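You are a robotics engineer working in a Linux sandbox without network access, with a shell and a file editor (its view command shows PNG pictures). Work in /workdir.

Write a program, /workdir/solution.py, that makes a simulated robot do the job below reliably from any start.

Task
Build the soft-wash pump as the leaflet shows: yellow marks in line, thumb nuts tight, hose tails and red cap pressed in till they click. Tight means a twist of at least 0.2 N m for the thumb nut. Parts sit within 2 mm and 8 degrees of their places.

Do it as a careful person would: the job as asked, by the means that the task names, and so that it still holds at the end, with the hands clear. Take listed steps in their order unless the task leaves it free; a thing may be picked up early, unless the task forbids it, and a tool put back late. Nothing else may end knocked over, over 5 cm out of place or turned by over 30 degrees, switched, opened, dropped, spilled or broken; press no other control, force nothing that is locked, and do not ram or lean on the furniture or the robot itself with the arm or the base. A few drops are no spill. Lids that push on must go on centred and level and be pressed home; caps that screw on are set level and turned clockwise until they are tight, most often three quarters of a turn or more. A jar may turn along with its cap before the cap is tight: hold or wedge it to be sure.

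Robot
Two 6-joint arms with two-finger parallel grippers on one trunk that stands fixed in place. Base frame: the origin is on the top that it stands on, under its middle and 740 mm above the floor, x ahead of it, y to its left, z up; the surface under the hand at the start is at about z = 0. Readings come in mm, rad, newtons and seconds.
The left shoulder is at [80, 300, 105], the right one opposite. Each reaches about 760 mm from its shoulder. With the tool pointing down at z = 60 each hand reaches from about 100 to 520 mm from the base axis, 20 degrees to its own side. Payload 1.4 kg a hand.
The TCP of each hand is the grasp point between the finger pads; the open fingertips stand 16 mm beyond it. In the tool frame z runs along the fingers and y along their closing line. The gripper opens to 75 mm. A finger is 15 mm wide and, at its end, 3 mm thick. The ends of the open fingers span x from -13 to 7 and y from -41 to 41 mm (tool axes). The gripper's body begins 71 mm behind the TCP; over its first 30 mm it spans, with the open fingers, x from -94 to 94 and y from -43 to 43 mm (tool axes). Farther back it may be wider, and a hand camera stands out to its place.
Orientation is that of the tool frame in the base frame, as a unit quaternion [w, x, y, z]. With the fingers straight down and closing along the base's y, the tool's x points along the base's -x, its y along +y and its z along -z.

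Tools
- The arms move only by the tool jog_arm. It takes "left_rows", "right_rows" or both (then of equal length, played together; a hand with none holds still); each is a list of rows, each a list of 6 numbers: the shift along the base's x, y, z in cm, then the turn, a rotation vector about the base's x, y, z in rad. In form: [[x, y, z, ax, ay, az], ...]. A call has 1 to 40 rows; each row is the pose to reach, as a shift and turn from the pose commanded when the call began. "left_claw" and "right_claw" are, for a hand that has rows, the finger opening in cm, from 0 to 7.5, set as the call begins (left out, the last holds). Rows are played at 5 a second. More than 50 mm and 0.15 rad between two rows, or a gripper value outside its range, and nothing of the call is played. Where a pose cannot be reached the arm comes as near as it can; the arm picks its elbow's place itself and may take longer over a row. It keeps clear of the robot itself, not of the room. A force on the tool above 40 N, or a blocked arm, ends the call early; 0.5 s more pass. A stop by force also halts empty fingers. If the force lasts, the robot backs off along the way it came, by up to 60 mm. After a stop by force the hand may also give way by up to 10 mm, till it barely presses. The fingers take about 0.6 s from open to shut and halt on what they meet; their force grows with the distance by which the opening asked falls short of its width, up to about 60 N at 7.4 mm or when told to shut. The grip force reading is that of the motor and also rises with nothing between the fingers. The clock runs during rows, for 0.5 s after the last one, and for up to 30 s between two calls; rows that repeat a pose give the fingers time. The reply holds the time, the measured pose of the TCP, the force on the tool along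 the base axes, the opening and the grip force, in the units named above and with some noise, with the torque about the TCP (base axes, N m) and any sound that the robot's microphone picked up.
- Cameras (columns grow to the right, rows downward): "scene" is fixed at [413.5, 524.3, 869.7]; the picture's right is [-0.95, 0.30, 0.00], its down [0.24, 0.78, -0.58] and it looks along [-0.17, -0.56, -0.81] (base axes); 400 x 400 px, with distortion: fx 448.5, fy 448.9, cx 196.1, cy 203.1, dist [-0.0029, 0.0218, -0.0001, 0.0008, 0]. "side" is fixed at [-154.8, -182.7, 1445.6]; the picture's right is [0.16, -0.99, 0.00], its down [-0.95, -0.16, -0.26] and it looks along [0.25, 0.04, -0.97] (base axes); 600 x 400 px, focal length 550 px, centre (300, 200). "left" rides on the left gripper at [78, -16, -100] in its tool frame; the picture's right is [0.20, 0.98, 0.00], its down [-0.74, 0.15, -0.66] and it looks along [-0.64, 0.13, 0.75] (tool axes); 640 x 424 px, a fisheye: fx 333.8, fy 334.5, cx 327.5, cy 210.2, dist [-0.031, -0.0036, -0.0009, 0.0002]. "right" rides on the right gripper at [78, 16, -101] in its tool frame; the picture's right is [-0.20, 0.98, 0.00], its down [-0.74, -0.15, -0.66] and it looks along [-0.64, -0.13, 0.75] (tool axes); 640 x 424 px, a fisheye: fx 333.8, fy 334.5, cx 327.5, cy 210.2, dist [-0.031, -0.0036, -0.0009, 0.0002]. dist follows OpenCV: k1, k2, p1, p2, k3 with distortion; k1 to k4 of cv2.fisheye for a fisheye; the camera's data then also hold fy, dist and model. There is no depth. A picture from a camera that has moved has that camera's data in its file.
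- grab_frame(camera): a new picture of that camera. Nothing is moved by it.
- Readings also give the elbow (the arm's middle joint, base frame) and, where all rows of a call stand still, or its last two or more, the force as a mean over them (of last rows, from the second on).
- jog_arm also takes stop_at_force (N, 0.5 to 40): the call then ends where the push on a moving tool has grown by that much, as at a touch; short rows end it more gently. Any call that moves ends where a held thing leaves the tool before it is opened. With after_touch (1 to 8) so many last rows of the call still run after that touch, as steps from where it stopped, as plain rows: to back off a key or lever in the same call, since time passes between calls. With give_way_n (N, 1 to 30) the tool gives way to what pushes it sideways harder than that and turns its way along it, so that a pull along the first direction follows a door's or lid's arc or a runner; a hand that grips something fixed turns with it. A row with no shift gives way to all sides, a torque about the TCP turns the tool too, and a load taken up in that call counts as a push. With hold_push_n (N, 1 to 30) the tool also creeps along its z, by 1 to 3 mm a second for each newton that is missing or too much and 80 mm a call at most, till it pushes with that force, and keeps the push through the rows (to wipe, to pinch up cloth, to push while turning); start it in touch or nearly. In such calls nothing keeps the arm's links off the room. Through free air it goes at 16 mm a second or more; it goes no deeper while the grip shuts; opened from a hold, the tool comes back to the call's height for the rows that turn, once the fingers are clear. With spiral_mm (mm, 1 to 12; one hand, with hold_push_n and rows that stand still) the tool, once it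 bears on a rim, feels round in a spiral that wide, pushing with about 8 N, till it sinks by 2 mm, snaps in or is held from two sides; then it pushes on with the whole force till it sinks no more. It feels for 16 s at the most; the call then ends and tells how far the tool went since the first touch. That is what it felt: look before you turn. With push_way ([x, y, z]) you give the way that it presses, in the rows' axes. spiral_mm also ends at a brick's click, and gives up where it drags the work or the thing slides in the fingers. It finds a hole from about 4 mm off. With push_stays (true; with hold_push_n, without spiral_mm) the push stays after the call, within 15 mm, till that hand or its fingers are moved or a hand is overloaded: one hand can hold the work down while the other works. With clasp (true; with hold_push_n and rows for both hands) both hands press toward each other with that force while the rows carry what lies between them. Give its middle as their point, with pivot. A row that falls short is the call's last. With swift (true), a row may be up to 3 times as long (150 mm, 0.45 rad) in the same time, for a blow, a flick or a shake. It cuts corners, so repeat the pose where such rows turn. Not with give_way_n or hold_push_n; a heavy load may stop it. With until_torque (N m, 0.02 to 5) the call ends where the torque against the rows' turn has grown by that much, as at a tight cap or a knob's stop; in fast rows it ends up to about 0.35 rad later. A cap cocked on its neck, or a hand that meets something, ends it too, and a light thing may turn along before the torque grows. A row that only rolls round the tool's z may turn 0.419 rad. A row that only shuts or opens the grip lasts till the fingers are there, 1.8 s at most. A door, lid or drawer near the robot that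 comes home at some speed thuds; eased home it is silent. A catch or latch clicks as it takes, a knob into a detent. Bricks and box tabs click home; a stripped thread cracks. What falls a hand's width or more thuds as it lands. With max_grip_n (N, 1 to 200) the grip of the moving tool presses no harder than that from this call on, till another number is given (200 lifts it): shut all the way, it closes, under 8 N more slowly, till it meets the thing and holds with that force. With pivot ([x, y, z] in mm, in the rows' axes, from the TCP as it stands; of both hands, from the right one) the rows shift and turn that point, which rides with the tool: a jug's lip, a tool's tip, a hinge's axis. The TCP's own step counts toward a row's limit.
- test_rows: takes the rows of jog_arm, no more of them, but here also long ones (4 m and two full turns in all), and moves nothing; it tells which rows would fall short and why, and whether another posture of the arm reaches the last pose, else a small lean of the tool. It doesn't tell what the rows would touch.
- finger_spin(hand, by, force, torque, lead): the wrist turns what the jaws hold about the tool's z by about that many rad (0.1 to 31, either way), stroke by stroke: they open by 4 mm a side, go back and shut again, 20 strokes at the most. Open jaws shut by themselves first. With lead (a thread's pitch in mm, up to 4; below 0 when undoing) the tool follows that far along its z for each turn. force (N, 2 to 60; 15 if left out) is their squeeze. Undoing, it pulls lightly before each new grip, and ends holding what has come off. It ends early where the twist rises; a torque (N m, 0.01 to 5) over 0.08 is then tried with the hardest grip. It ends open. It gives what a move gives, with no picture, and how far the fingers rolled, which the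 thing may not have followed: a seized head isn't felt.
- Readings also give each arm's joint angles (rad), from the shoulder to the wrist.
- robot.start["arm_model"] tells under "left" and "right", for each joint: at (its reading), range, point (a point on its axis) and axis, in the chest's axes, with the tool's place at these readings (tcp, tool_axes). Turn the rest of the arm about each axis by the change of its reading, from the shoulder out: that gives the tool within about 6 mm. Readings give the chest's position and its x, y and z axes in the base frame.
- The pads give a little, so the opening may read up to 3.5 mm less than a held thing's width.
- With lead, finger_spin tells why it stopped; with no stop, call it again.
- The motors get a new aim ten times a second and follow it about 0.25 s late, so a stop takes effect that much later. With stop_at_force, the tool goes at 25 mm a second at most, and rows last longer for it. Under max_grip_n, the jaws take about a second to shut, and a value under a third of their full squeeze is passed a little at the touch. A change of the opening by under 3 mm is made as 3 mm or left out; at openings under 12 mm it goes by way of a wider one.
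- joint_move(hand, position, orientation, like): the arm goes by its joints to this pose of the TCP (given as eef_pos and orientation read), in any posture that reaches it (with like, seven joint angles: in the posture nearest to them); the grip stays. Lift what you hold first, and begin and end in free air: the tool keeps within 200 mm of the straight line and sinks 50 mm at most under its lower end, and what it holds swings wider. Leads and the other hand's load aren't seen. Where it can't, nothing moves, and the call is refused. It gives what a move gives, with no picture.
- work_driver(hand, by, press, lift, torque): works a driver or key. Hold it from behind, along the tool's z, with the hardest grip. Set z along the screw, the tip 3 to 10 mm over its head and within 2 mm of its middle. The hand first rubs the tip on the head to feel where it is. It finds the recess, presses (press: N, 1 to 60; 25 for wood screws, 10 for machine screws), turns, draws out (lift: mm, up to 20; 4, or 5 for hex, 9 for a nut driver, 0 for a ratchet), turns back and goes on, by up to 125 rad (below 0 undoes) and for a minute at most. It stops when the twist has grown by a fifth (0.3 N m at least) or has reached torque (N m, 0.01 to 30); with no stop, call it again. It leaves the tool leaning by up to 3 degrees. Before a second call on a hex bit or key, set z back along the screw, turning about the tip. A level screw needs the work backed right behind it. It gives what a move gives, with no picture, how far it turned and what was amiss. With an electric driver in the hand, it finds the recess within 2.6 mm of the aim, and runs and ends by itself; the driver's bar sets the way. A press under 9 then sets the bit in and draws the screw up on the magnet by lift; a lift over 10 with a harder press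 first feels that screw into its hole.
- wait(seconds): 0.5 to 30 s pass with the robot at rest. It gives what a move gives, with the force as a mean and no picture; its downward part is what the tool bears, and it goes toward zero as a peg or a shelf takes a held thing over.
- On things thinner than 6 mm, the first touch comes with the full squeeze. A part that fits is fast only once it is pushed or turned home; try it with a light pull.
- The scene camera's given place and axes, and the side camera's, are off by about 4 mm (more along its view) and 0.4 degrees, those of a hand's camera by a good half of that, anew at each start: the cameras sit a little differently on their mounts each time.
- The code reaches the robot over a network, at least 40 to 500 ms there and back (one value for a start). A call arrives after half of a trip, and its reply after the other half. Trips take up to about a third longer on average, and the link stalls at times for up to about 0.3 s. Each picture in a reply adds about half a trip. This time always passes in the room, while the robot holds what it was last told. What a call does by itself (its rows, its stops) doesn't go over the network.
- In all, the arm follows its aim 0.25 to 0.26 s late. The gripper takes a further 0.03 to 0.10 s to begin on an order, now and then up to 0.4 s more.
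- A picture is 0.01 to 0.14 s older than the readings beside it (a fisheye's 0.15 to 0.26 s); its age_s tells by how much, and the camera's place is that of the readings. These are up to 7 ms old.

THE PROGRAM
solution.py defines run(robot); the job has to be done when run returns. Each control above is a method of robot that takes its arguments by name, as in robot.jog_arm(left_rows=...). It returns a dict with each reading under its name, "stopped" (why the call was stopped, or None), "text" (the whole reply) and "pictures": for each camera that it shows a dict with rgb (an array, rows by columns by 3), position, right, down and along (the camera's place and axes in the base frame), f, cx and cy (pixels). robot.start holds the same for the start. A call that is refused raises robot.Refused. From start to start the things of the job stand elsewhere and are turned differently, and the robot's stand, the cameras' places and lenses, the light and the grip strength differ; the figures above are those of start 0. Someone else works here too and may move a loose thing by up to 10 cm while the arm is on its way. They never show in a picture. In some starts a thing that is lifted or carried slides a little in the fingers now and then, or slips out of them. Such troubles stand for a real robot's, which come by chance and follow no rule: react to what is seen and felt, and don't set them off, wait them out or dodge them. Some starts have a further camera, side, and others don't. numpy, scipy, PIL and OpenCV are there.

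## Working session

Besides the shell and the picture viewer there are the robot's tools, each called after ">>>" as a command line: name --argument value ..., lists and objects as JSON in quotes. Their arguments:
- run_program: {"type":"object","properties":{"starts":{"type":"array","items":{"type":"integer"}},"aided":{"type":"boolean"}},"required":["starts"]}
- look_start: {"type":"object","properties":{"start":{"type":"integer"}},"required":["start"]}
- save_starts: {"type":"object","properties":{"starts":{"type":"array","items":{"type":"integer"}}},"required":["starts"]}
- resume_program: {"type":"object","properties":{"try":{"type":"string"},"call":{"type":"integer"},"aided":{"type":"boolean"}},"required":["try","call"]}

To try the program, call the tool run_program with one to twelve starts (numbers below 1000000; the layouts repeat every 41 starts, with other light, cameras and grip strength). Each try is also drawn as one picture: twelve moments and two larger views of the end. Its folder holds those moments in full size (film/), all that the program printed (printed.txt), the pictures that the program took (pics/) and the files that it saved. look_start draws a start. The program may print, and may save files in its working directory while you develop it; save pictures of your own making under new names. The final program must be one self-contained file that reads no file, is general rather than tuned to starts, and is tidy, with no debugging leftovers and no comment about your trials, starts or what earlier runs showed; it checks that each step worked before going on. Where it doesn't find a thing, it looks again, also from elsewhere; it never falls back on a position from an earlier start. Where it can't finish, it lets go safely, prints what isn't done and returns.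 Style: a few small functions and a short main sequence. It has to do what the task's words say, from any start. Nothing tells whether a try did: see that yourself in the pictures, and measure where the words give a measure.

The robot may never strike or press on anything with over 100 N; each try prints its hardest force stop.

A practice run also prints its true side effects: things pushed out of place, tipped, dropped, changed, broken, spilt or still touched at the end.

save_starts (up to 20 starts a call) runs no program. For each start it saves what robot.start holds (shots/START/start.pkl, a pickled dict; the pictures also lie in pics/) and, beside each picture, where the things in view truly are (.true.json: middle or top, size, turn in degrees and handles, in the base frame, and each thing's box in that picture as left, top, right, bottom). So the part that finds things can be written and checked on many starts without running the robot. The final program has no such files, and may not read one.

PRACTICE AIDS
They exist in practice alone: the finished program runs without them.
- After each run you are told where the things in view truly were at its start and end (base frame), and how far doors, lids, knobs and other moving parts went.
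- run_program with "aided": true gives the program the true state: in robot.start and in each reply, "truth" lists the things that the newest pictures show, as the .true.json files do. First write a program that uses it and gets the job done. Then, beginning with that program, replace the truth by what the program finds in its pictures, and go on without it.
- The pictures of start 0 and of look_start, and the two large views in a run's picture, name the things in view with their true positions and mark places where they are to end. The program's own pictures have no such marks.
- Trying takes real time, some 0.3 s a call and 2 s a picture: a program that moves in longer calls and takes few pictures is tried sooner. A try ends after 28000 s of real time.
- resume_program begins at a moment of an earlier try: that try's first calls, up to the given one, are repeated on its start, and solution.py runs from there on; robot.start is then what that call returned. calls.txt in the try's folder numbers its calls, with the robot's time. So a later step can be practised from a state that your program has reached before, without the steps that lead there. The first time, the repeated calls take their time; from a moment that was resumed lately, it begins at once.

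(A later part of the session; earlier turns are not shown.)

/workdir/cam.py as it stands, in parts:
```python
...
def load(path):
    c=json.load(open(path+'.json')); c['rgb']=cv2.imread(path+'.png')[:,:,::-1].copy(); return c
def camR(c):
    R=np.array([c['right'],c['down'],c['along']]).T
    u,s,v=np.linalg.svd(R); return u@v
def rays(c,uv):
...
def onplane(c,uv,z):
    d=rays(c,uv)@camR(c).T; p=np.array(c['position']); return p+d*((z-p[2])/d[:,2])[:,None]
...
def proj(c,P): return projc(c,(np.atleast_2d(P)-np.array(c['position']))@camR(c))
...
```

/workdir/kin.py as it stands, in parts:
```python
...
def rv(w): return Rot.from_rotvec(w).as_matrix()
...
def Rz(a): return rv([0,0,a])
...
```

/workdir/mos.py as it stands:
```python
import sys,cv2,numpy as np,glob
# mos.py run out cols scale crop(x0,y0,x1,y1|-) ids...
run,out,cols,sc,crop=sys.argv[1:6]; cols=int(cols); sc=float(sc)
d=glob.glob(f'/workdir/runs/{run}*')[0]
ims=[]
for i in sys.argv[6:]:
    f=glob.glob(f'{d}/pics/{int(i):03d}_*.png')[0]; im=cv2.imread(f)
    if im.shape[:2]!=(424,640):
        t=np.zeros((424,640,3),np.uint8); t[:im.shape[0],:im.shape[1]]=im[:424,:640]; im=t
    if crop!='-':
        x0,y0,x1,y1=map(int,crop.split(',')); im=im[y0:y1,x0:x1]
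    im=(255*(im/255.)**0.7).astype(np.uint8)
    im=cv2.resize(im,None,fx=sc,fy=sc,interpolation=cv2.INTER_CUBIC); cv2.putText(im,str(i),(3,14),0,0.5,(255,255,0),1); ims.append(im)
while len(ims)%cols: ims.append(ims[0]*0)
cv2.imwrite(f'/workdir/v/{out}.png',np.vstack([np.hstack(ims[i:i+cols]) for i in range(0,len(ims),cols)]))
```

```bash
cd /workdir; python3 -c "
from cam import *
A=np.array([519.6,112.5,5]);Bp=np.array([497.7,-219.7,5]); w=(A-Bp)/np.linalg.norm(A-Bp)
for n,uv in (('017',(367.5,242.5)),('015',(372.5,284))):
  s=load(f'runs/005_start0/pics/{n}_right')
  d=camR(s)@rays(s,uv)[0]; p=np.array(s['position']); print(p+d*((A-p)@w)/(d@w))
"
```

```text
[687.73237633 101.41601733 308.21143872]
[692.47326465 101.10347834 305.97336452]
```

>>> run_program --starts '[0]'

```text
start 0: the program ran to its end; ended at 173 s after 102 calls; force stops 0; side effects: none; picture: runs/006_start0/film.png
truly, at the start (base frame, mm): cam bearing middle [169.0, -188.0, 6.0], turned 81.0 degrees; drive housing middle [132.0, -71.0, 10.0], turned -18.0 degrees; diaphragm plate middle [184.0, 131.0, 8.0], turned -32.0 degrees; diaphragm piston middle [439.0, -160.0, 8.0], turned -177.0 degrees; inlet valve middle [90.0, -172.0, 8.0], turned -23.0 degrees; diaphragm piston middle [249.0, -56.0, 8.0], turned -21.0 degrees; inlet valve middle [205.0, -330.0, 8.0], turned 149.0 degrees; diaphragm piston middle [297.0, -492.0, 8.0], turned 52.0 degrees; inlet valve middle [218.0, -169.0, 8.0], turned 17.0 degrees; valve plate middle [419.0, 39.0, 15.0], turned -80.0 degrees; outlet valve middle [290.0, 22.0, 8.0], turned 2.0 degrees; pump cover middle [357.0, 222.0, 22.0], turned 23.0 degrees; thumb nut middle [385.0, -214.0, 13.0], turned -133.0 degrees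; thumb nut middle [114.0, -223.0, 13.0], turned 93.0 degrees; thumb nut middle [303.0, -468.0, 13.0], turned -104.0 degrees; hose tail middle [530.0, -379.0, 8.0], turned 0.0 degrees
truly, at the end (base frame, mm): cam bearing middle [169.0, -188.0, 6.0], turned 81.0 degrees; drive housing middle [132.0, -71.0, 10.0], turned -18.0 degrees; diaphragm plate middle [184.0, 131.0, 8.0], turned -32.0 degrees; diaphragm piston middle [439.0, -160.0, 8.0], turned -177.0 degrees; inlet valve middle [90.0, -172.0, 8.0], turned -23.0 degrees; diaphragm piston middle [249.0, -56.0, 8.0], turned -21.0 degrees; inlet valve middle [205.0, -330.0, 8.0], turned 149.0 degrees; diaphragm piston middle [297.0, -492.0, 8.0], turned 52.0 degrees; inlet valve middle [218.0, -169.0, 8.0], turned 17.0 degrees; valve plate middle [419.0, 39.0, 15.0], turned -80.0 degrees; outlet valve middle [290.0, 22.0, 8.0], turned 2.0 degrees; pump cover middle [357.0, 222.0, 22.0], turned 23.0 degrees; thumb nut middle [385.0, -214.0, 13.0], turned -133.0 degrees; thumb nut middle [114.0, -223.0, 13.0], turned 93.0 degrees; thumb nut middle [303.0, -468.0, 13.0], turned -104.0 degrees; hose tail middle [530.0, -379.0, 8.0], turned 0.0 degrees
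0.007  0.003  0.003] perr [-0.1  0.6 -2.1]
shot 13 right cap qerr [ 0.004  0.007 -0.01   0.01   0.009 -0.004] perr [ 0.1 -0.9  1.3]
  ! right hand out of reach, approached as far as the arm can: row 12 (row 12: the arm would meet the robot's body; short by 0.0 mm and 0.052 rad)
shot 14 right tail qerr [-0.011  0.005 -0.003  0.002  0.002 -0.034] perr [-2.8 -0.9  0. ]
  ! right hand out of reach, approached as far as the arm can: row 11 (row 11: the arm would meet the robot's body; short by 1.0 mm and 0.052 rad)
shot 15 right housing qerr [ 0.001  0.01  -0.004  0.008 -0.005 -0.022] perr [-1.9 -1.2 -0.7]
shot 16 right housing qerr [-0.001  0.006  0.009 -0.01   0.    -0.   ] perr [ 0.6 -0.7 -3.1]
shot 17 left dia qerr [-0.008 -0.003 -0.004  0.009  0.    -0.005] perr [0.8 2.3 1.6]
shot 18 left dia qerr [ 0.002 -0.003 -0.     0.005 -0.008 -0.007] perr [-1.9 -0.   0.5]
shot 19 left cover qerr [ 0.005 -0.014  0.    -0.002  0.003  0.009] perr [ 0.1 -1.2  4.2]
shot 20 left cover qerr [ 0.004  0.01  -0.001  0.003 -0.004 -0.007] perr [-1.1 -1.3 -2.6]
shot 21 left cover qerr [0.003 0.001 0.    0.004 0.009 0.012] perr [-0.6  0.3 -0.6]
shot 22 left vplate qerr [ 0.001 -0.035  0.049 -0.029  0.002 -0.   ] perr [-1.5  0.5  3.3]
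shot 23 left vplate qerr [ 0.004  0.014 -0.004  0.004 -0.005 -0.004] perr [-2.6 -1.8 -5.4]
shot 24 left vplate qerr [-0.002  0.011 -0.006  0.003  0.01   0.01 ] perr [ 1.9  1.3 -2.4]
UNREACH left [581.73400713  70.01096243 234.05366198] [0.45 0.77 0.52 1.21 1.74 0.23]
shot 25 left leaf 5 qerr [ 0.002 -0.033  0.043 -0.01  -0.009 -0.007] perr [-6.5  0.4  2.9]
shot 26 left leaf 9 qerr [-0.003  0.002  0.01  -0.01  -0.009 -0.005] perr [ 0.3  0.4 -3.8]
UNREACH left [576.539247   -11.5489308  234.05366198] [0.58 0.8  0.52 1.17 1.79 0.3 ]
UNREACH left [539.56192656  -8.93830424 169.92866198] [ 0.62  1.13 -0.02  1.41  1.81  0.32]
shot 27 left leaf 10 qerr [-0.004 -0.02   0.003  0.007 -0.008 -0.007] perr [-1.4  2.6  8.1]
UNREACH right [ 565.0264315  -186.60816788  234.05366198] [0.24 0.87 0.18 1.44 1.66 0.12]
shot 28 right leaf 8 qerr [ 0.004 -0.01   0.004  0.001 -0.006 -0.02 ] perr [-2.1  1.6  3.4]
shot 29 right leaf 12 qerr [-0.003  0.015 -0.001 -0.002 -0.008 -0.018] perr [ 0.8 -1.  -5.6]
UNREACH right [ 570.69286486 -105.24202846  234.05366198] [0.39 0.76 0.48 1.25 1.72 0.2 ]
shot 30 right leaf 7 qerr [-0.002 -0.012  0.024  0.001 -0.009 -0.016] perr [-4.8 -2.3 -2.7]
shot 31 right leaf 11 qerr [ 0.001  0.016 -0.006  0.003 -0.004 -0.014] perr [ 0.3  0.3 -5.1]
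```

```bash
cd /workdir; head -16 runs/006_start0/printed.txt | cut -c1-150; ids=$(ls runs/006_start0/pics | grep png | grep -v ^000 | cut -c1-3); echo $ids; set -- $ids; python3 mos.py 006 a 4 2.3 220,20,420,220 ${@:1:12};  python3 mos.py 006 b 4 1.5 160,0,480,260 ${@:13:12}; python3 mos.py 006 c 3 1.6 120,0,520,300 ${@:25:7}
```

```text
shot 1 right nut qerr [ 0.001 -0.014 -0.008  0.01   0.009  0.005] perr [-0.1 -0.7  6.4]
shot 2 right nut qerr [ 0.003 -0.008 -0.012  0.013  0.009  0.003] perr [ 0.4 -0.9  5.7]
shot 3 right nut qerr [-0.006  0.005 -0.005  0.004 -0.011 -0.01 ] perr [ 0.1 -0.2  0.2]
shot 4 right rack qerr [ 0.002 -0.007 -0.004  0.     0.007  0.002] perr [ 1.1 -0.4  3.5]
shot 5 right rack qerr [ 0.002 -0.005 -0.009  0.005  0.007  0.002] perr [ 2.  -0.3  4. ]
shot 6 right rack qerr [-0.001  0.009 -0.011  0.01  -0.004 -0.002] perr [0.1 0.2 0.2]
shot 7 right piston qerr [ 0.008 -0.006 -0.003 -0.002 -0.002  0.003] perr [-1.3  3.1  3. ]
shot 8 right piston qerr [ 0.008 -0.007 -0.005  0.001 -0.002  0.005] perr [-1.4  3.   3.4]
shot 9 right piston qerr [ 0.006  0.014 -0.009  0.005  0.007  0.009] perr [-0.   0.9 -0.7]
shot 10 right valve qerr [ 0.005 -0.012 -0.007 -0.01  -0.004 -0.002] perr [0.4 5.  6.1]
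shot 11 right valve qerr [ 0.005  0.008 -0.013  0.012 -0.004  0.   ] perr [-1.5  1.3  0.4]
shot 12 right valve qerr [ 0.003  0.013 -0.009  0.007  0.003  0.003] perr [-0.1  0.6 -2.1]
shot 13 right cap qerr [ 0.004  0.007 -0.01   0.01   0.009 -0.004] perr [ 0.1 -0.9  1.3]
  ! right hand out of reach, approached as far as the arm can: row 12 (row 12: the arm would meet the robot's body; short by 0.0 mm and 0.052 rad)
shot 14 right tail qerr [-0.011  0.005 -0.003  0.002  0.002 -0.034] perr [-2.8 -0.9  0. ]
  ! right hand out of reach, approached as far as the arm can: row 11 (row 11: the arm would meet the robot's body; short by 1.0 mm and 0.052 rad)
007 010 012 017 020 022 028 030 032 037 039 042 047 054 061 064 072 074 079 081 084 089 091 093 101 103 106 115 117 120 122
```

View /workdir/v/a.png

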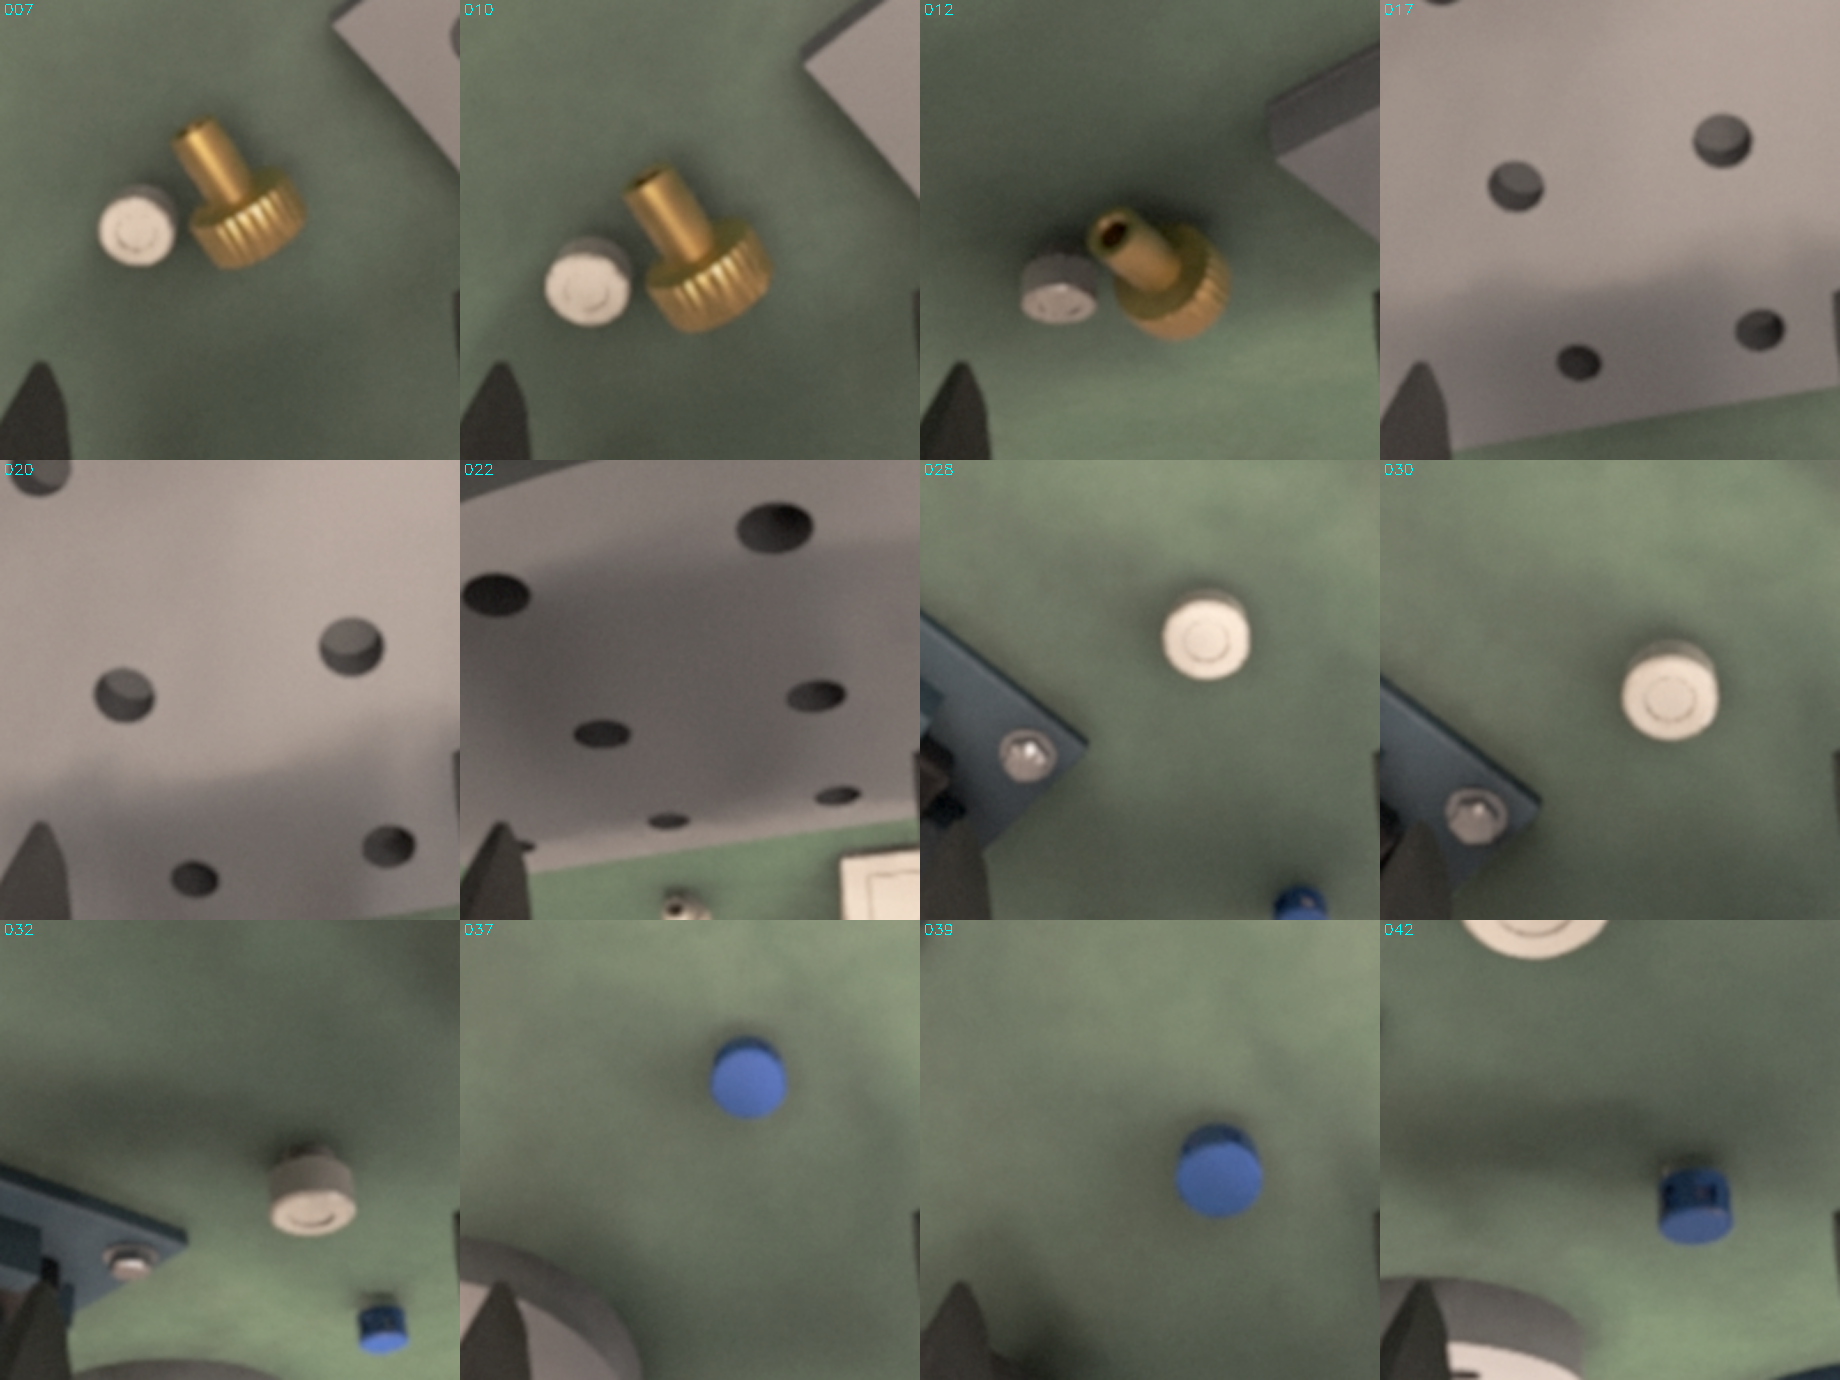

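View /workdir/v/b.png

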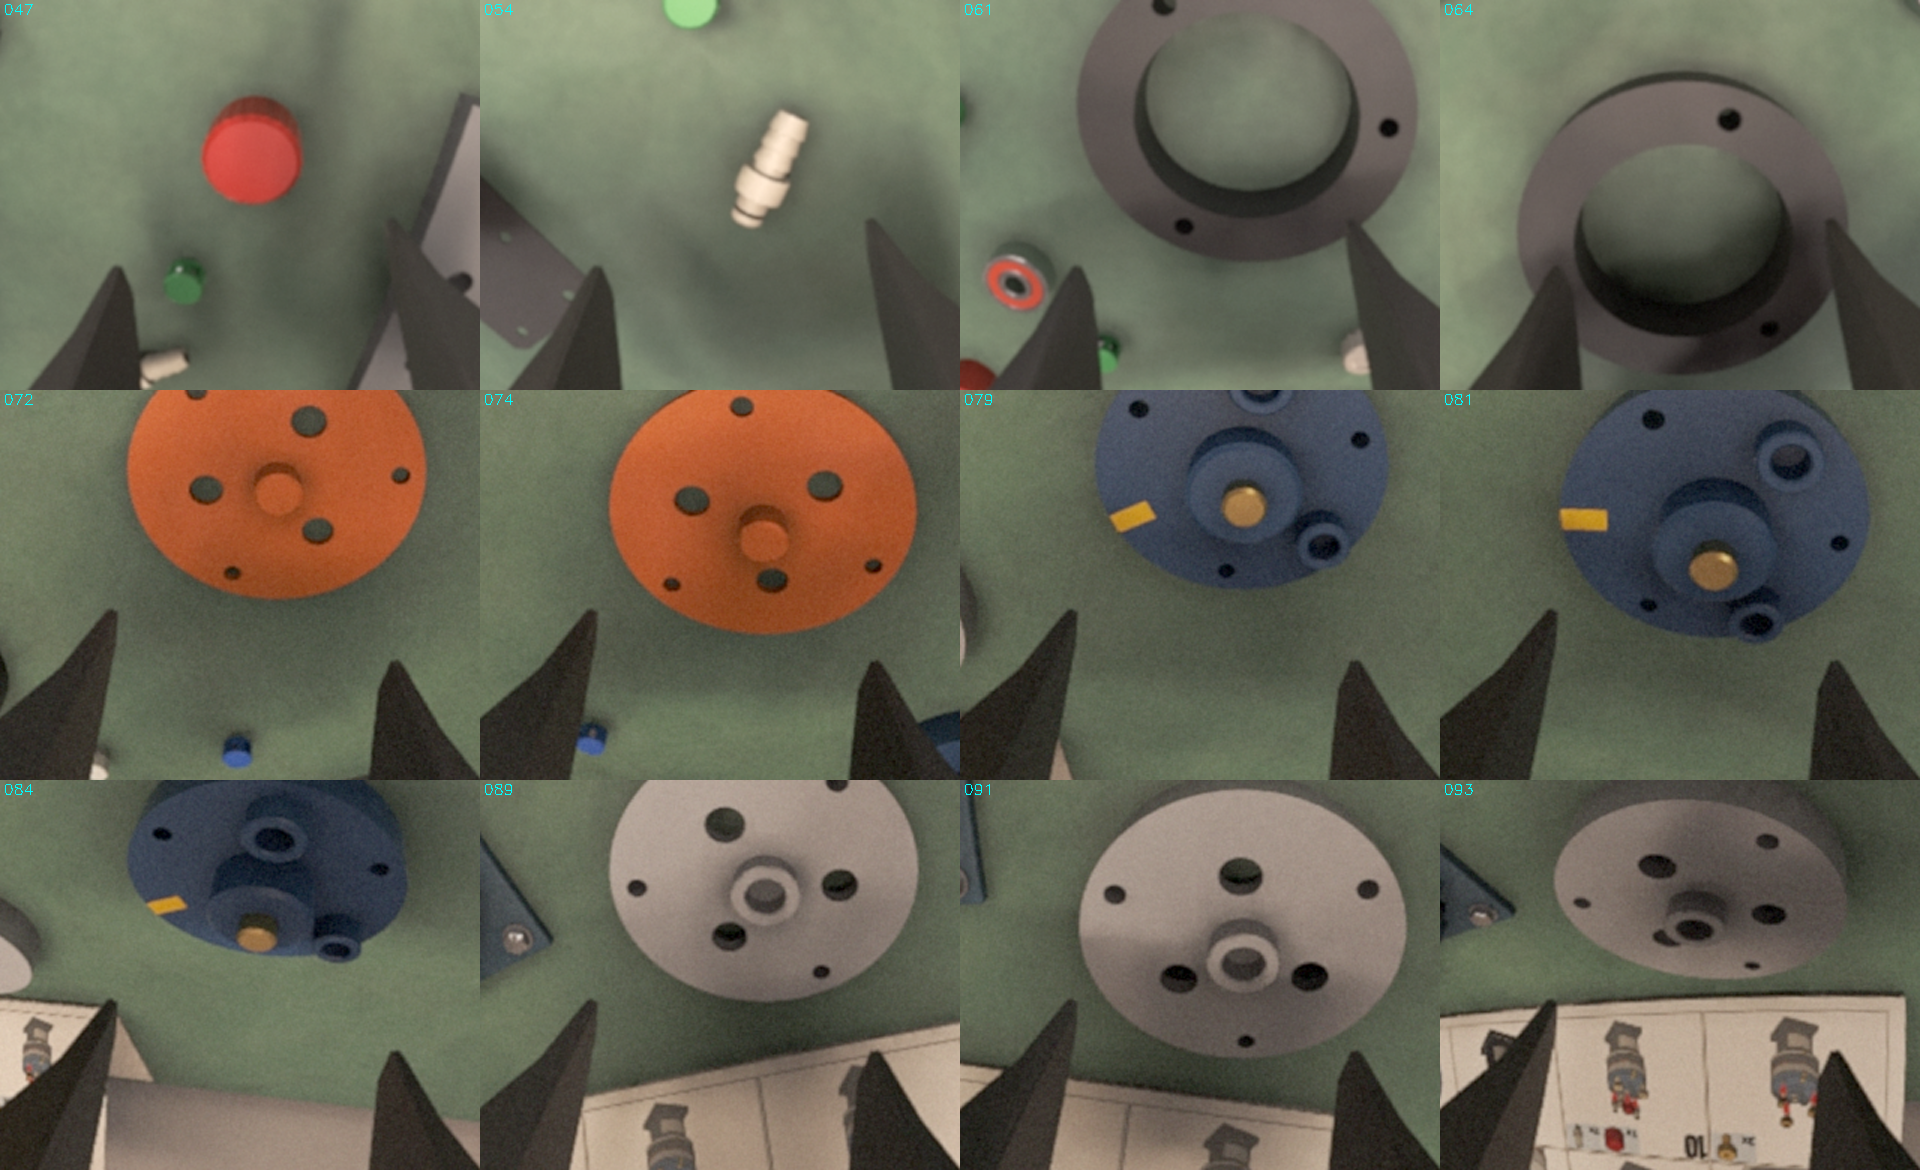

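View /workdir/v/c.png

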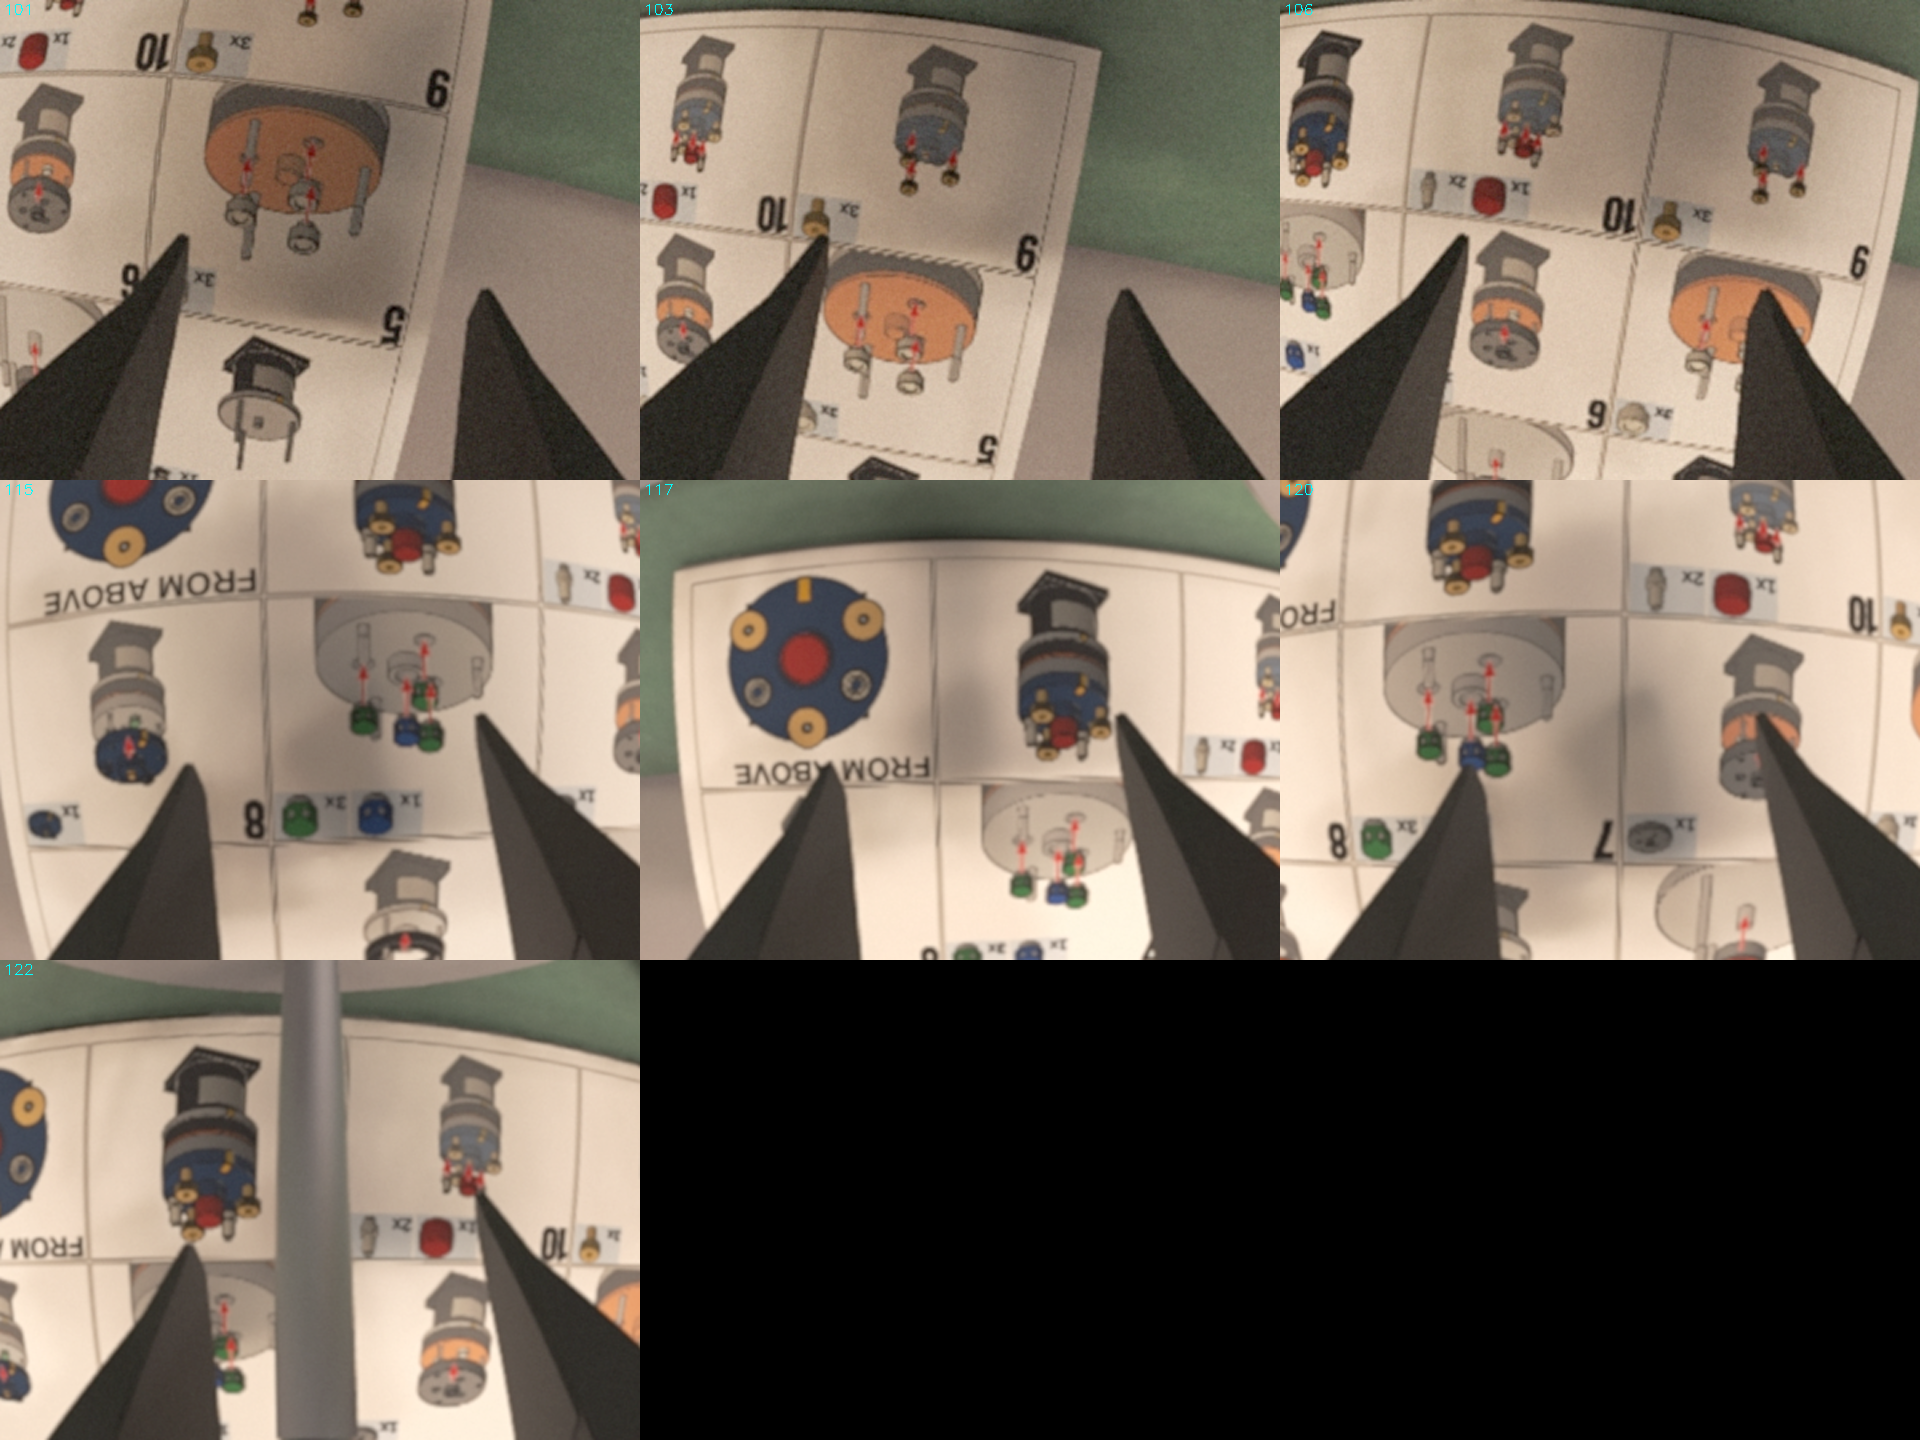

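```bash
cd /workdir; cat > fitg.py <<'E'
"""offline geometry fitting"""
from cam import *
from kin import rv,Rz
from scipy.optimize import least_squares
def hidden(cyl,c,P,eps=0.35):
    s=np.array([k for k in cyl if k[5]>0]); d=P-c
    ox=c[0]-s[:,0]; oy=c[1]-s[:,1]
    a=(d[:,0]**2+d[:,1]**2)[:,None]+1e-9; b=d[:,:1]*ox+d[:,1:2]*oy; cc=ox**2+oy**2-(s[:,4]-eps)**2
    D=b*b-a*cc; q=np.sqrt(np.maximum(D,0)); t0=(-b-q)/a; t1=(-b+q)/a
    u0=(s[:,2]+eps-c[2])/d[:,2:]; u1=(s[:,3]-eps-c[2])/d[:,2:]
    lo=np.maximum(np.maximum(t0,np.minimum(u0,u1)),0); hi=np.minimum(np.minimum(t1,np.maximum(u0,u1)),1)
    return ((D>0)&(lo<hi)).any(1)
def samples(cyl,c,cnt=None):
    P=[];T=[];n_=[]
    for i,(x,y,z0,z1,r,k) in enumerate(cyl):
        n,m=cnt[i] if cnt else (int(10+2*r),int(2+(z1-z0)/2.5)); n_.append((n,m))
        a=np.arange(n)*2*np.pi/n
        for z in ((z1,z0) if k>0 else (z1,)):
            P.append(np.c_[x+r*np.cos(a),y+r*np.sin(a),np.full(n,z)]); T.append(np.c_[-np.sin(a),np.cos(a),0*a])
        if k>0:
            b=np.arctan2(c[1]-y,c[0]-x); e=np.arccos(min(1,r/np.hypot(c[0]-x,c[1]-y)))
            for sg in (1,-1):
                P.append(np.c_[np.full(m,x+r*np.cos(b+sg*e)),np.full(m,y+r*np.sin(b+sg*e)),z0+(z1-z0)*(np.arange(m)+.5)/m]); T.append(np.tile([0,0,1.],(m,1)))
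    return np.vstack(P),np.vstack(T),n_
def edges(img,uv,n,L):
    s=np.arange(-L-1,L+1.01,0.5); t=np.c_[-n[:,1],n[:,0]]; pr=0
    for o in (-1,0,1):
        X=(uv+o*t)[:,None]+s[None,:,None]*n[:,None]
        pr=pr+cv2.remap(img,X[...,0].astype(np.float32),X[...,1].astype(np.float32),cv2.INTER_CUBIC,borderMode=cv2.BORDER_REPLICATE)/3
    g=np.linalg.norm(pr[:,2:]-pr[:,:-2],axis=2); s=s[1:-1]
    pk=(g[:,1:-1]>=g[:,2:])&(g[:,1:-1]>g[:,:-2])
    sc=np.where(pk,np.minimum(g[:,1:-1],25)*np.exp(-0.5*(s[1:-1]/(0.7*L))**2),0); i=sc.argmax(1)+1; r=np.arange(len(uv))
    a,b,c=g[r,i-1],g[r,i],g[r,i+1]
    return s[i]+0.25*(a-c)/np.minimum(a-2*b+c,-1e-6),np.where(sc.max(1)>0,b,0)
def fit(cs,poses,model,par,free,Ls=(8,6,4,3,2,2),out=None,crop=None,prior=0.02,sc=3):
    """poses: body->world (R,t) per view"""
    imgs=[cv2.GaussianBlur(c['rgb'].astype(np.float32),(0,0),0.7) for c in cs]
    par=dict(par); poses=list(poses)
    for L in Ls:
        cyl=model(par); obs=[]
        for c,im,(R,t) in zip(cs,imgs,poses):
            o=(np.array(c['position'])-t)@R; P,T,cnt=samples(cyl,o)
            uv=proj(c,P@R.T+t); tt=proj(c,(P+0.1*T)@R.T+t)-uv; tt/=np.linalg.norm(tt,axis=1)[:,None]; n=np.c_[-tt[:,1],tt[:,0]]
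            ok=~hidden(cyl,o,P)&(uv[:,0]>3)&(uv[:,0]<636)&(uv[:,1]>3)&(uv[:,1]<420)
            d,g=edges(im,uv,n,L); ok&=g>3.0
            obs.append((cnt,ok,uv+d[:,None]*n,n,np.minimum(g/10,1)))
        def unpack(x):
            p=dict(par); 
            if L<=4:
                for i,k in enumerate(free): p[k]=par[k]+x[i]
            return p,[(rv(x[len(free)+6*i+3:len(free)+6*i+6]/50)@R,t+x[len(free)+6*i:len(free)+6*i+3]) for i,(R,t) in enumerate(poses)]
        def res(x):
            p,ps=unpack(x); cy=model(p); r=[]
            for c,(R,t),(cnt,ok,tg,n,w) in zip(cs,ps,obs):
                P,_,_=samples(cy,(np.array(c['position'])-t)@R,cnt); r.append((((proj(c,P@R.T+t)-tg)*n).sum(1)*w)[ok])
            return np.concatenate(r+[prior*x*(1 if L<=4 else 8)])
        s=least_squares(res,np.zeros(len(free)+6*len(cs)),loss='cauchy',f_scale=L/5,max_nfev=12); par,poses=unpack(s.x)
    print('med res',np.median(np.abs(s.fun)).round(3),{k:round(par[k],2) for k in free})
    if out:
        ims=[]
        for c,(R,t) in zip(cs,poses):
            o=(np.array(c['position'])-t)@R; cyl=model(par); P,T,_=samples(cyl,o); uv=proj(c,P@R.T+t)[~hidden(cyl,o,P)]
            m=(uv.min(0)+uv.max(0))/2; M=np.array([[sc,0,crop/2*sc-sc*m[0]],[0,sc,crop/2*sc-sc*m[1]]])
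            im=cv2.warpAffine((255*(c['rgb'][:,:,::-1]/255.)**0.7).astype(np.uint8),M,(int(crop*sc),)*2,flags=cv2.INTER_CUBIC)
            for u in uv@M[:,:2].T+M[:,2]: cv2.circle(im,tuple(np.round(u).astype(int)),1,(255,255,0),-1)
            ims.append(im)
        cv2.imwrite(out,np.hstack(ims))
    return par,poses
def pnp(c,P,uv,R,t):
    def res(x): return np.r_[(proj(c,np.array(P)@(rv(x[3:]/50)@R).T+t+x[:3])-np.array(uv)).ravel(),0.1*x]
    x=least_squares(res,np.zeros(6)).x; return rv(x[3:]/50)@R,t+x[:3]
def pol(r,a): return r*np.cos(np.radians(a)),r*np.sin(np.radians(a))
E
cat > g1.py <<'E'
from fitg import *
from scipy.spatial.transform import Rotation as Rot
# motor: yellow mark along body -x; studs at 0,120,240
def motor(p):
    return [(0,0,-p['t'],0,52,1),(0,0,0,p['sh'],p['sr'],1)]+[(*pol(p['R'],a+d),0,p['H'],p['r'],1) for a,d in ((0,0),(120,p['d1']),(240,p['d2']))]
par=dict(t=10,sh=12,sr=4.5,R=42,H=75,r=2.5,d1=0,d2=0)
pts={'007':[(283,185),(430,108),(252,40),(278,320),(465,232),(233,158)],'010':[(878,175),(1052,152),(940,22),(865,303),(1080,280),(942,140)],'012':[(1618,187),(1710,63),(1508,73),(1620,322),(1745,197),(1480,205)],
'015':[(287,660),(437,610),(255,573),(295,808),(460,782),(262,777)],'017':[(915,650),(1082,610),(878,592),(930,812),(1104,805),(898,838)]}
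cs=[];ps=[]
for n,u in pts.items():
    c=load(f'runs/005_start0/pics/{n}_right'); u=(np.array(u)%[640,480])/1.6+[130,0]
    P=[(*pol(42,a),z) for z in (0,75) for a in (0,120,240)]
    cs.append(c); ps.append(pnp(c,P,u,np.eye(3),np.array([354,-110,100.])))
par,ps=fit(cs,ps,motor,par,list(par),out='v/a.png',crop=240,sc=1.6,Ls=(4,4,3,3,2,2))
for R,t in ps: print(t.round(1),np.degrees(Rot.from_matrix(R).as_rotvec()).round(2))
E
python3 g1.py
```

```text
med res 0.275 {'t': np.float64(10.43), 'sh': np.float64(12.76), 'sr': np.float64(4.95), 'R': np.float64(43.44), 'H': np.float64(70.21), 'r': np.float64(2.72), 'd1': np.float64(-0.53), 'd2': np.float64(-0.06)}
[ 355.3 -103.1  106.5] [ 4.5  -0.83 -2.05]
[ 354.9 -105.   106.4] [ 3.93 -0.8  -1.98]
[ 355.8 -101.2  105.5] [ 5.01 -1.09 -1.76]
[ 353.3 -105.1  114.6] [ 5.23 -0.48 -1.07]
[ 351.3 -107.3  117. ] [ 5.1  -0.6  -0.39]
```

View /workdir/v/a.png

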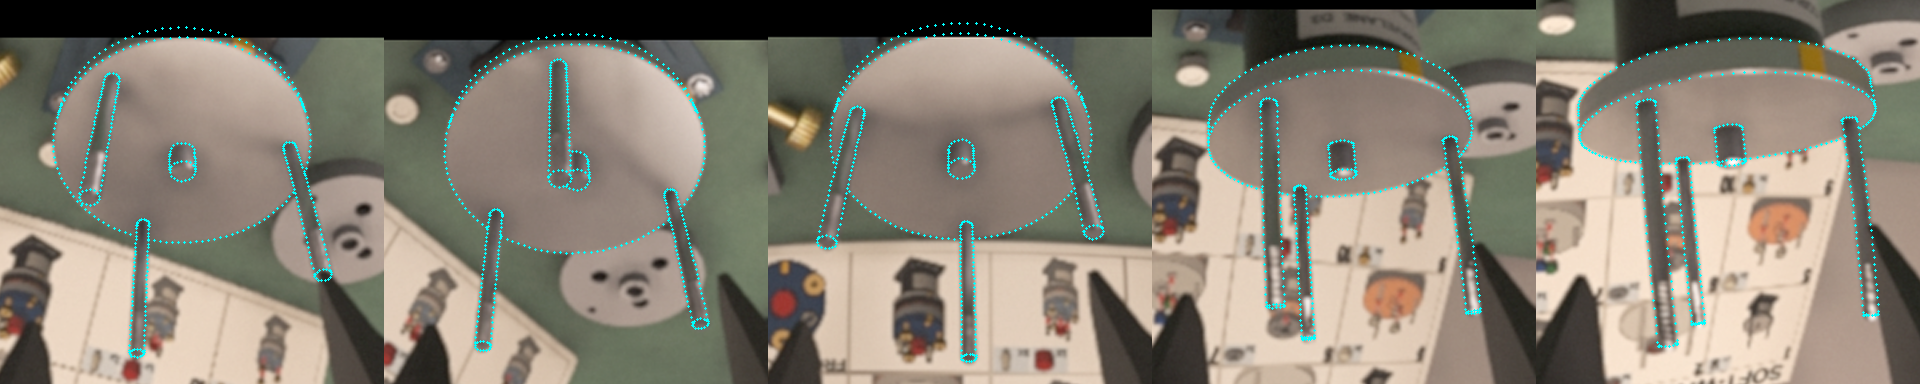

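```bash
cd /workdir; cat > g2.py <<'E'
from fitg import *
from scipy.spatial.transform import Rotation as Rot
def L(n):
    import glob
    return load(glob.glob(f'runs/006_start0/pics/{n}_*.png')[0][:-4])
def U(u): return (np.array(u)%[480,390])/1.5+[160,0]
def show(ps):
    for R,t in ps: print('   ',t.round(1),np.degrees(Rot.from_matrix(R@Rz(-np.arctan2(R[1,0],R[0,0]))).as_rotvec()).round(2),np.degrees(np.arctan2(R[1,0],R[0,0])).round(1))
def start(c,P,u,z):
    W=onplane(c,u,z); P=np.array(P,float); a=np.angle(((W[:,0]+1j*W[:,1]-(W[:,0]+1j*W[:,1]).mean())*np.conj(P[:,0]+1j*P[:,1]-(P[:,0]+1j*P[:,1]).mean())).sum())
    return pnp(c,P,u,Rz(a),W.mean(0)-Rz(a)@P.mean(0))
def holes(p,z): return [(*pol(p['R'],a),0,z,p['hr'],-1) for a in (0,120,240)]
def go(name,model,par,pts,z,Ls=(5,4,3,3,2,2)):
    cs=[];ps=[]
    for n,(P,u) in pts.items():
        c=L(n); cs.append(c); ps.append(start(c,P,U(u),z))
    print(name); par,ps=fit(cs,ps,model,par,list(par),out=f'v/{name}.png',crop=240,sc=2,Ls=Ls); show(ps)
S=lambda z,aa=(0,120,240):[(*pol(43,a),z) for a in aa]
I=lambda z,aa=(60,180,300):[(*pol(25,a),z) for a in aa]
# picture is seen from above: counter-clockwise in picture = counter-clockwise in body
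go('housing',lambda p:[(0,0,0,p['h'],52,1),(0,0,0,p['h'],p['ri'],-1)]+holes(p,p['h']),dict(h=20,ri=35,R=43,hr=3.3),
   {'061':(S(20),[(1388,128),(1163,5),(1184,227)]),'064':(S(20,(0,120))+[(0,0,20)],[(1770,328),(1729,120),(1683,250)])},20,Ls=(12,8,6,4,3,3,2,2))
go('dia',lambda p:[(0,0,0,p['h'],52,1),(0,0,p['h'],16,p['br'],1)]+holes(p,p['h'])+[(*pol(p['Ri'],a),0,p['h'],p['ir'],-1) for a in (60,180,300)],dict(h=6,br=8,R=43,hr=3.3,Ri=25,ir=5.5),
   {'072':(S(6,(0,240))+I(6),[(401,475),(232,573),(309,421),(206,489),(317,531)]),'074':(S(6)+I(6),[(873,566),(742,406),(672,584),(825,486),(692,500),(772,580)])},6)
go('vplate',lambda p:[(0,0,0,p['h'],52,1),(0,0,p['h'],30,p['br'],1),(0,0,0,30,p['cr'],-1)]+holes(p,p['h'])+[(*pol(p['Ri'],a),0,p['h'],p['ir'],-1) for a in (60,180,300)],dict(h=20,br=11,cr=6,R=43,hr=3.3,Ri=25,ir=6),
   {'089':(S(20)+I(20),[(821,972),(836,783),(637,888),(839,885),(725,824),(729,936)]),'091':(S(20)+I(20),[(1246,1041),(1368,889),(1114,894),(1309,976),(1240,876),(1179,979)]),
    '093':(S(20)+I(20,(60,180)),[(1752,966),(1767,841),(1582,903),(1769,914),(1657,866)])},20)
go('cover',lambda p:[(0,0,0,p['h'],52,1),(0,0,p['h'],p['bh'],p['br'],1),(0,0,p['bh'],44,p['pr'],1)]+holes(p,p['h'])+[k for a in (60,300) for k in ((*pol(p['Ri'],a),p['h'],p['sh'],p['sr'],1),(*pol(p['Ri'],a),p['h'],p['sh'],p['ir'],-1))],dict(h=20,bh=36,br=18,pr=6,R=43,hr=3.3,Ri=36,sh=28,sr=10,ir=5.5),
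   {'079':(S(20)+[(0,0,44)],[(1360,440),(1138,409),(1226,571),(1243,508)]),'081':(S(20)+[(0,0,44)],[(1839,543),(1653,419),(1648,605),(1713,571)]),'084':(S(20,(0,120))+[(0,0,44),(*pol(36,60),28),(*pol(36,300),28)],[(379,869),(162,834),(257,938),(274,839),(338,948)])},20,Ls=(8,6,4,4,3,3,2,2))
ims=[cv2.imread(f'v/{n}.png') for n in ('housing','dia','vplate','cover')]
cv2.imwrite('v/a.png',np.vstack([np.hstack(ims[:2])]+[np.pad(i,((0,0),(0,480),(0,0))) for i in ims[2:]]))
E
python3 g2.py | sed 's/np.float64//g'
```

```text
housing
med res 0.129 {'h': (18.35), 'ri': (33.88), 'R': (43.0), 'hr': (3.22)}
    [124.6 -54.8   8.1] [4.65 0.44 0.08] 68.9
    [115.2 -61.4   5.7] [ 4.41  1.9  -0.05] -170.5
dia
med res 0.108 {'h': (5.62), 'br': (7.86), 'R': (42.92), 'hr': (3.31), 'Ri': (24.95), 'ir': (5.85)}
    [183.5 139.    5.5] [ 0.48  1.05 -0.  ] 55.6
    [181.5 138.2   4.7] [0.66 0.92 0.  ] 55.7
vplate
med res 0.138 {'h': (20.47), 'br': (10.81), 'cr': (6.53), 'R': (42.98), 'hr': (3.29), 'Ri': (25.01), 'ir': (6.21)}
    [417.6  45.9   6.2] [ 0.21  0.8  -0.  ] 7.3
    [416.2  44.5   6.6] [ 0.34  0.74 -0.  ] 7.4
    [415.2  43.8   2.1] [0.97 0.11 0.  ] 7.2
cover
med res 0.24 {'h': (19.33), 'bh': (35.36), 'br': (18.99), 'pr': (6.85), 'R': (43.09), 'hr': (3.28), 'Ri': (37.15), 'sh': (30.41), 'sr': (9.79), 'ir': (5.8)}
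    [353.4 225.8   4. ] [0.08 0.8  0.  ] 110.5
    [352.1 224.    4. ] [0.3  1.03 0.  ] 110.6
    [ 3.522e+02  2.246e+02 -2.000e-01] [1.09 0.63 0.  ] 110.4
```

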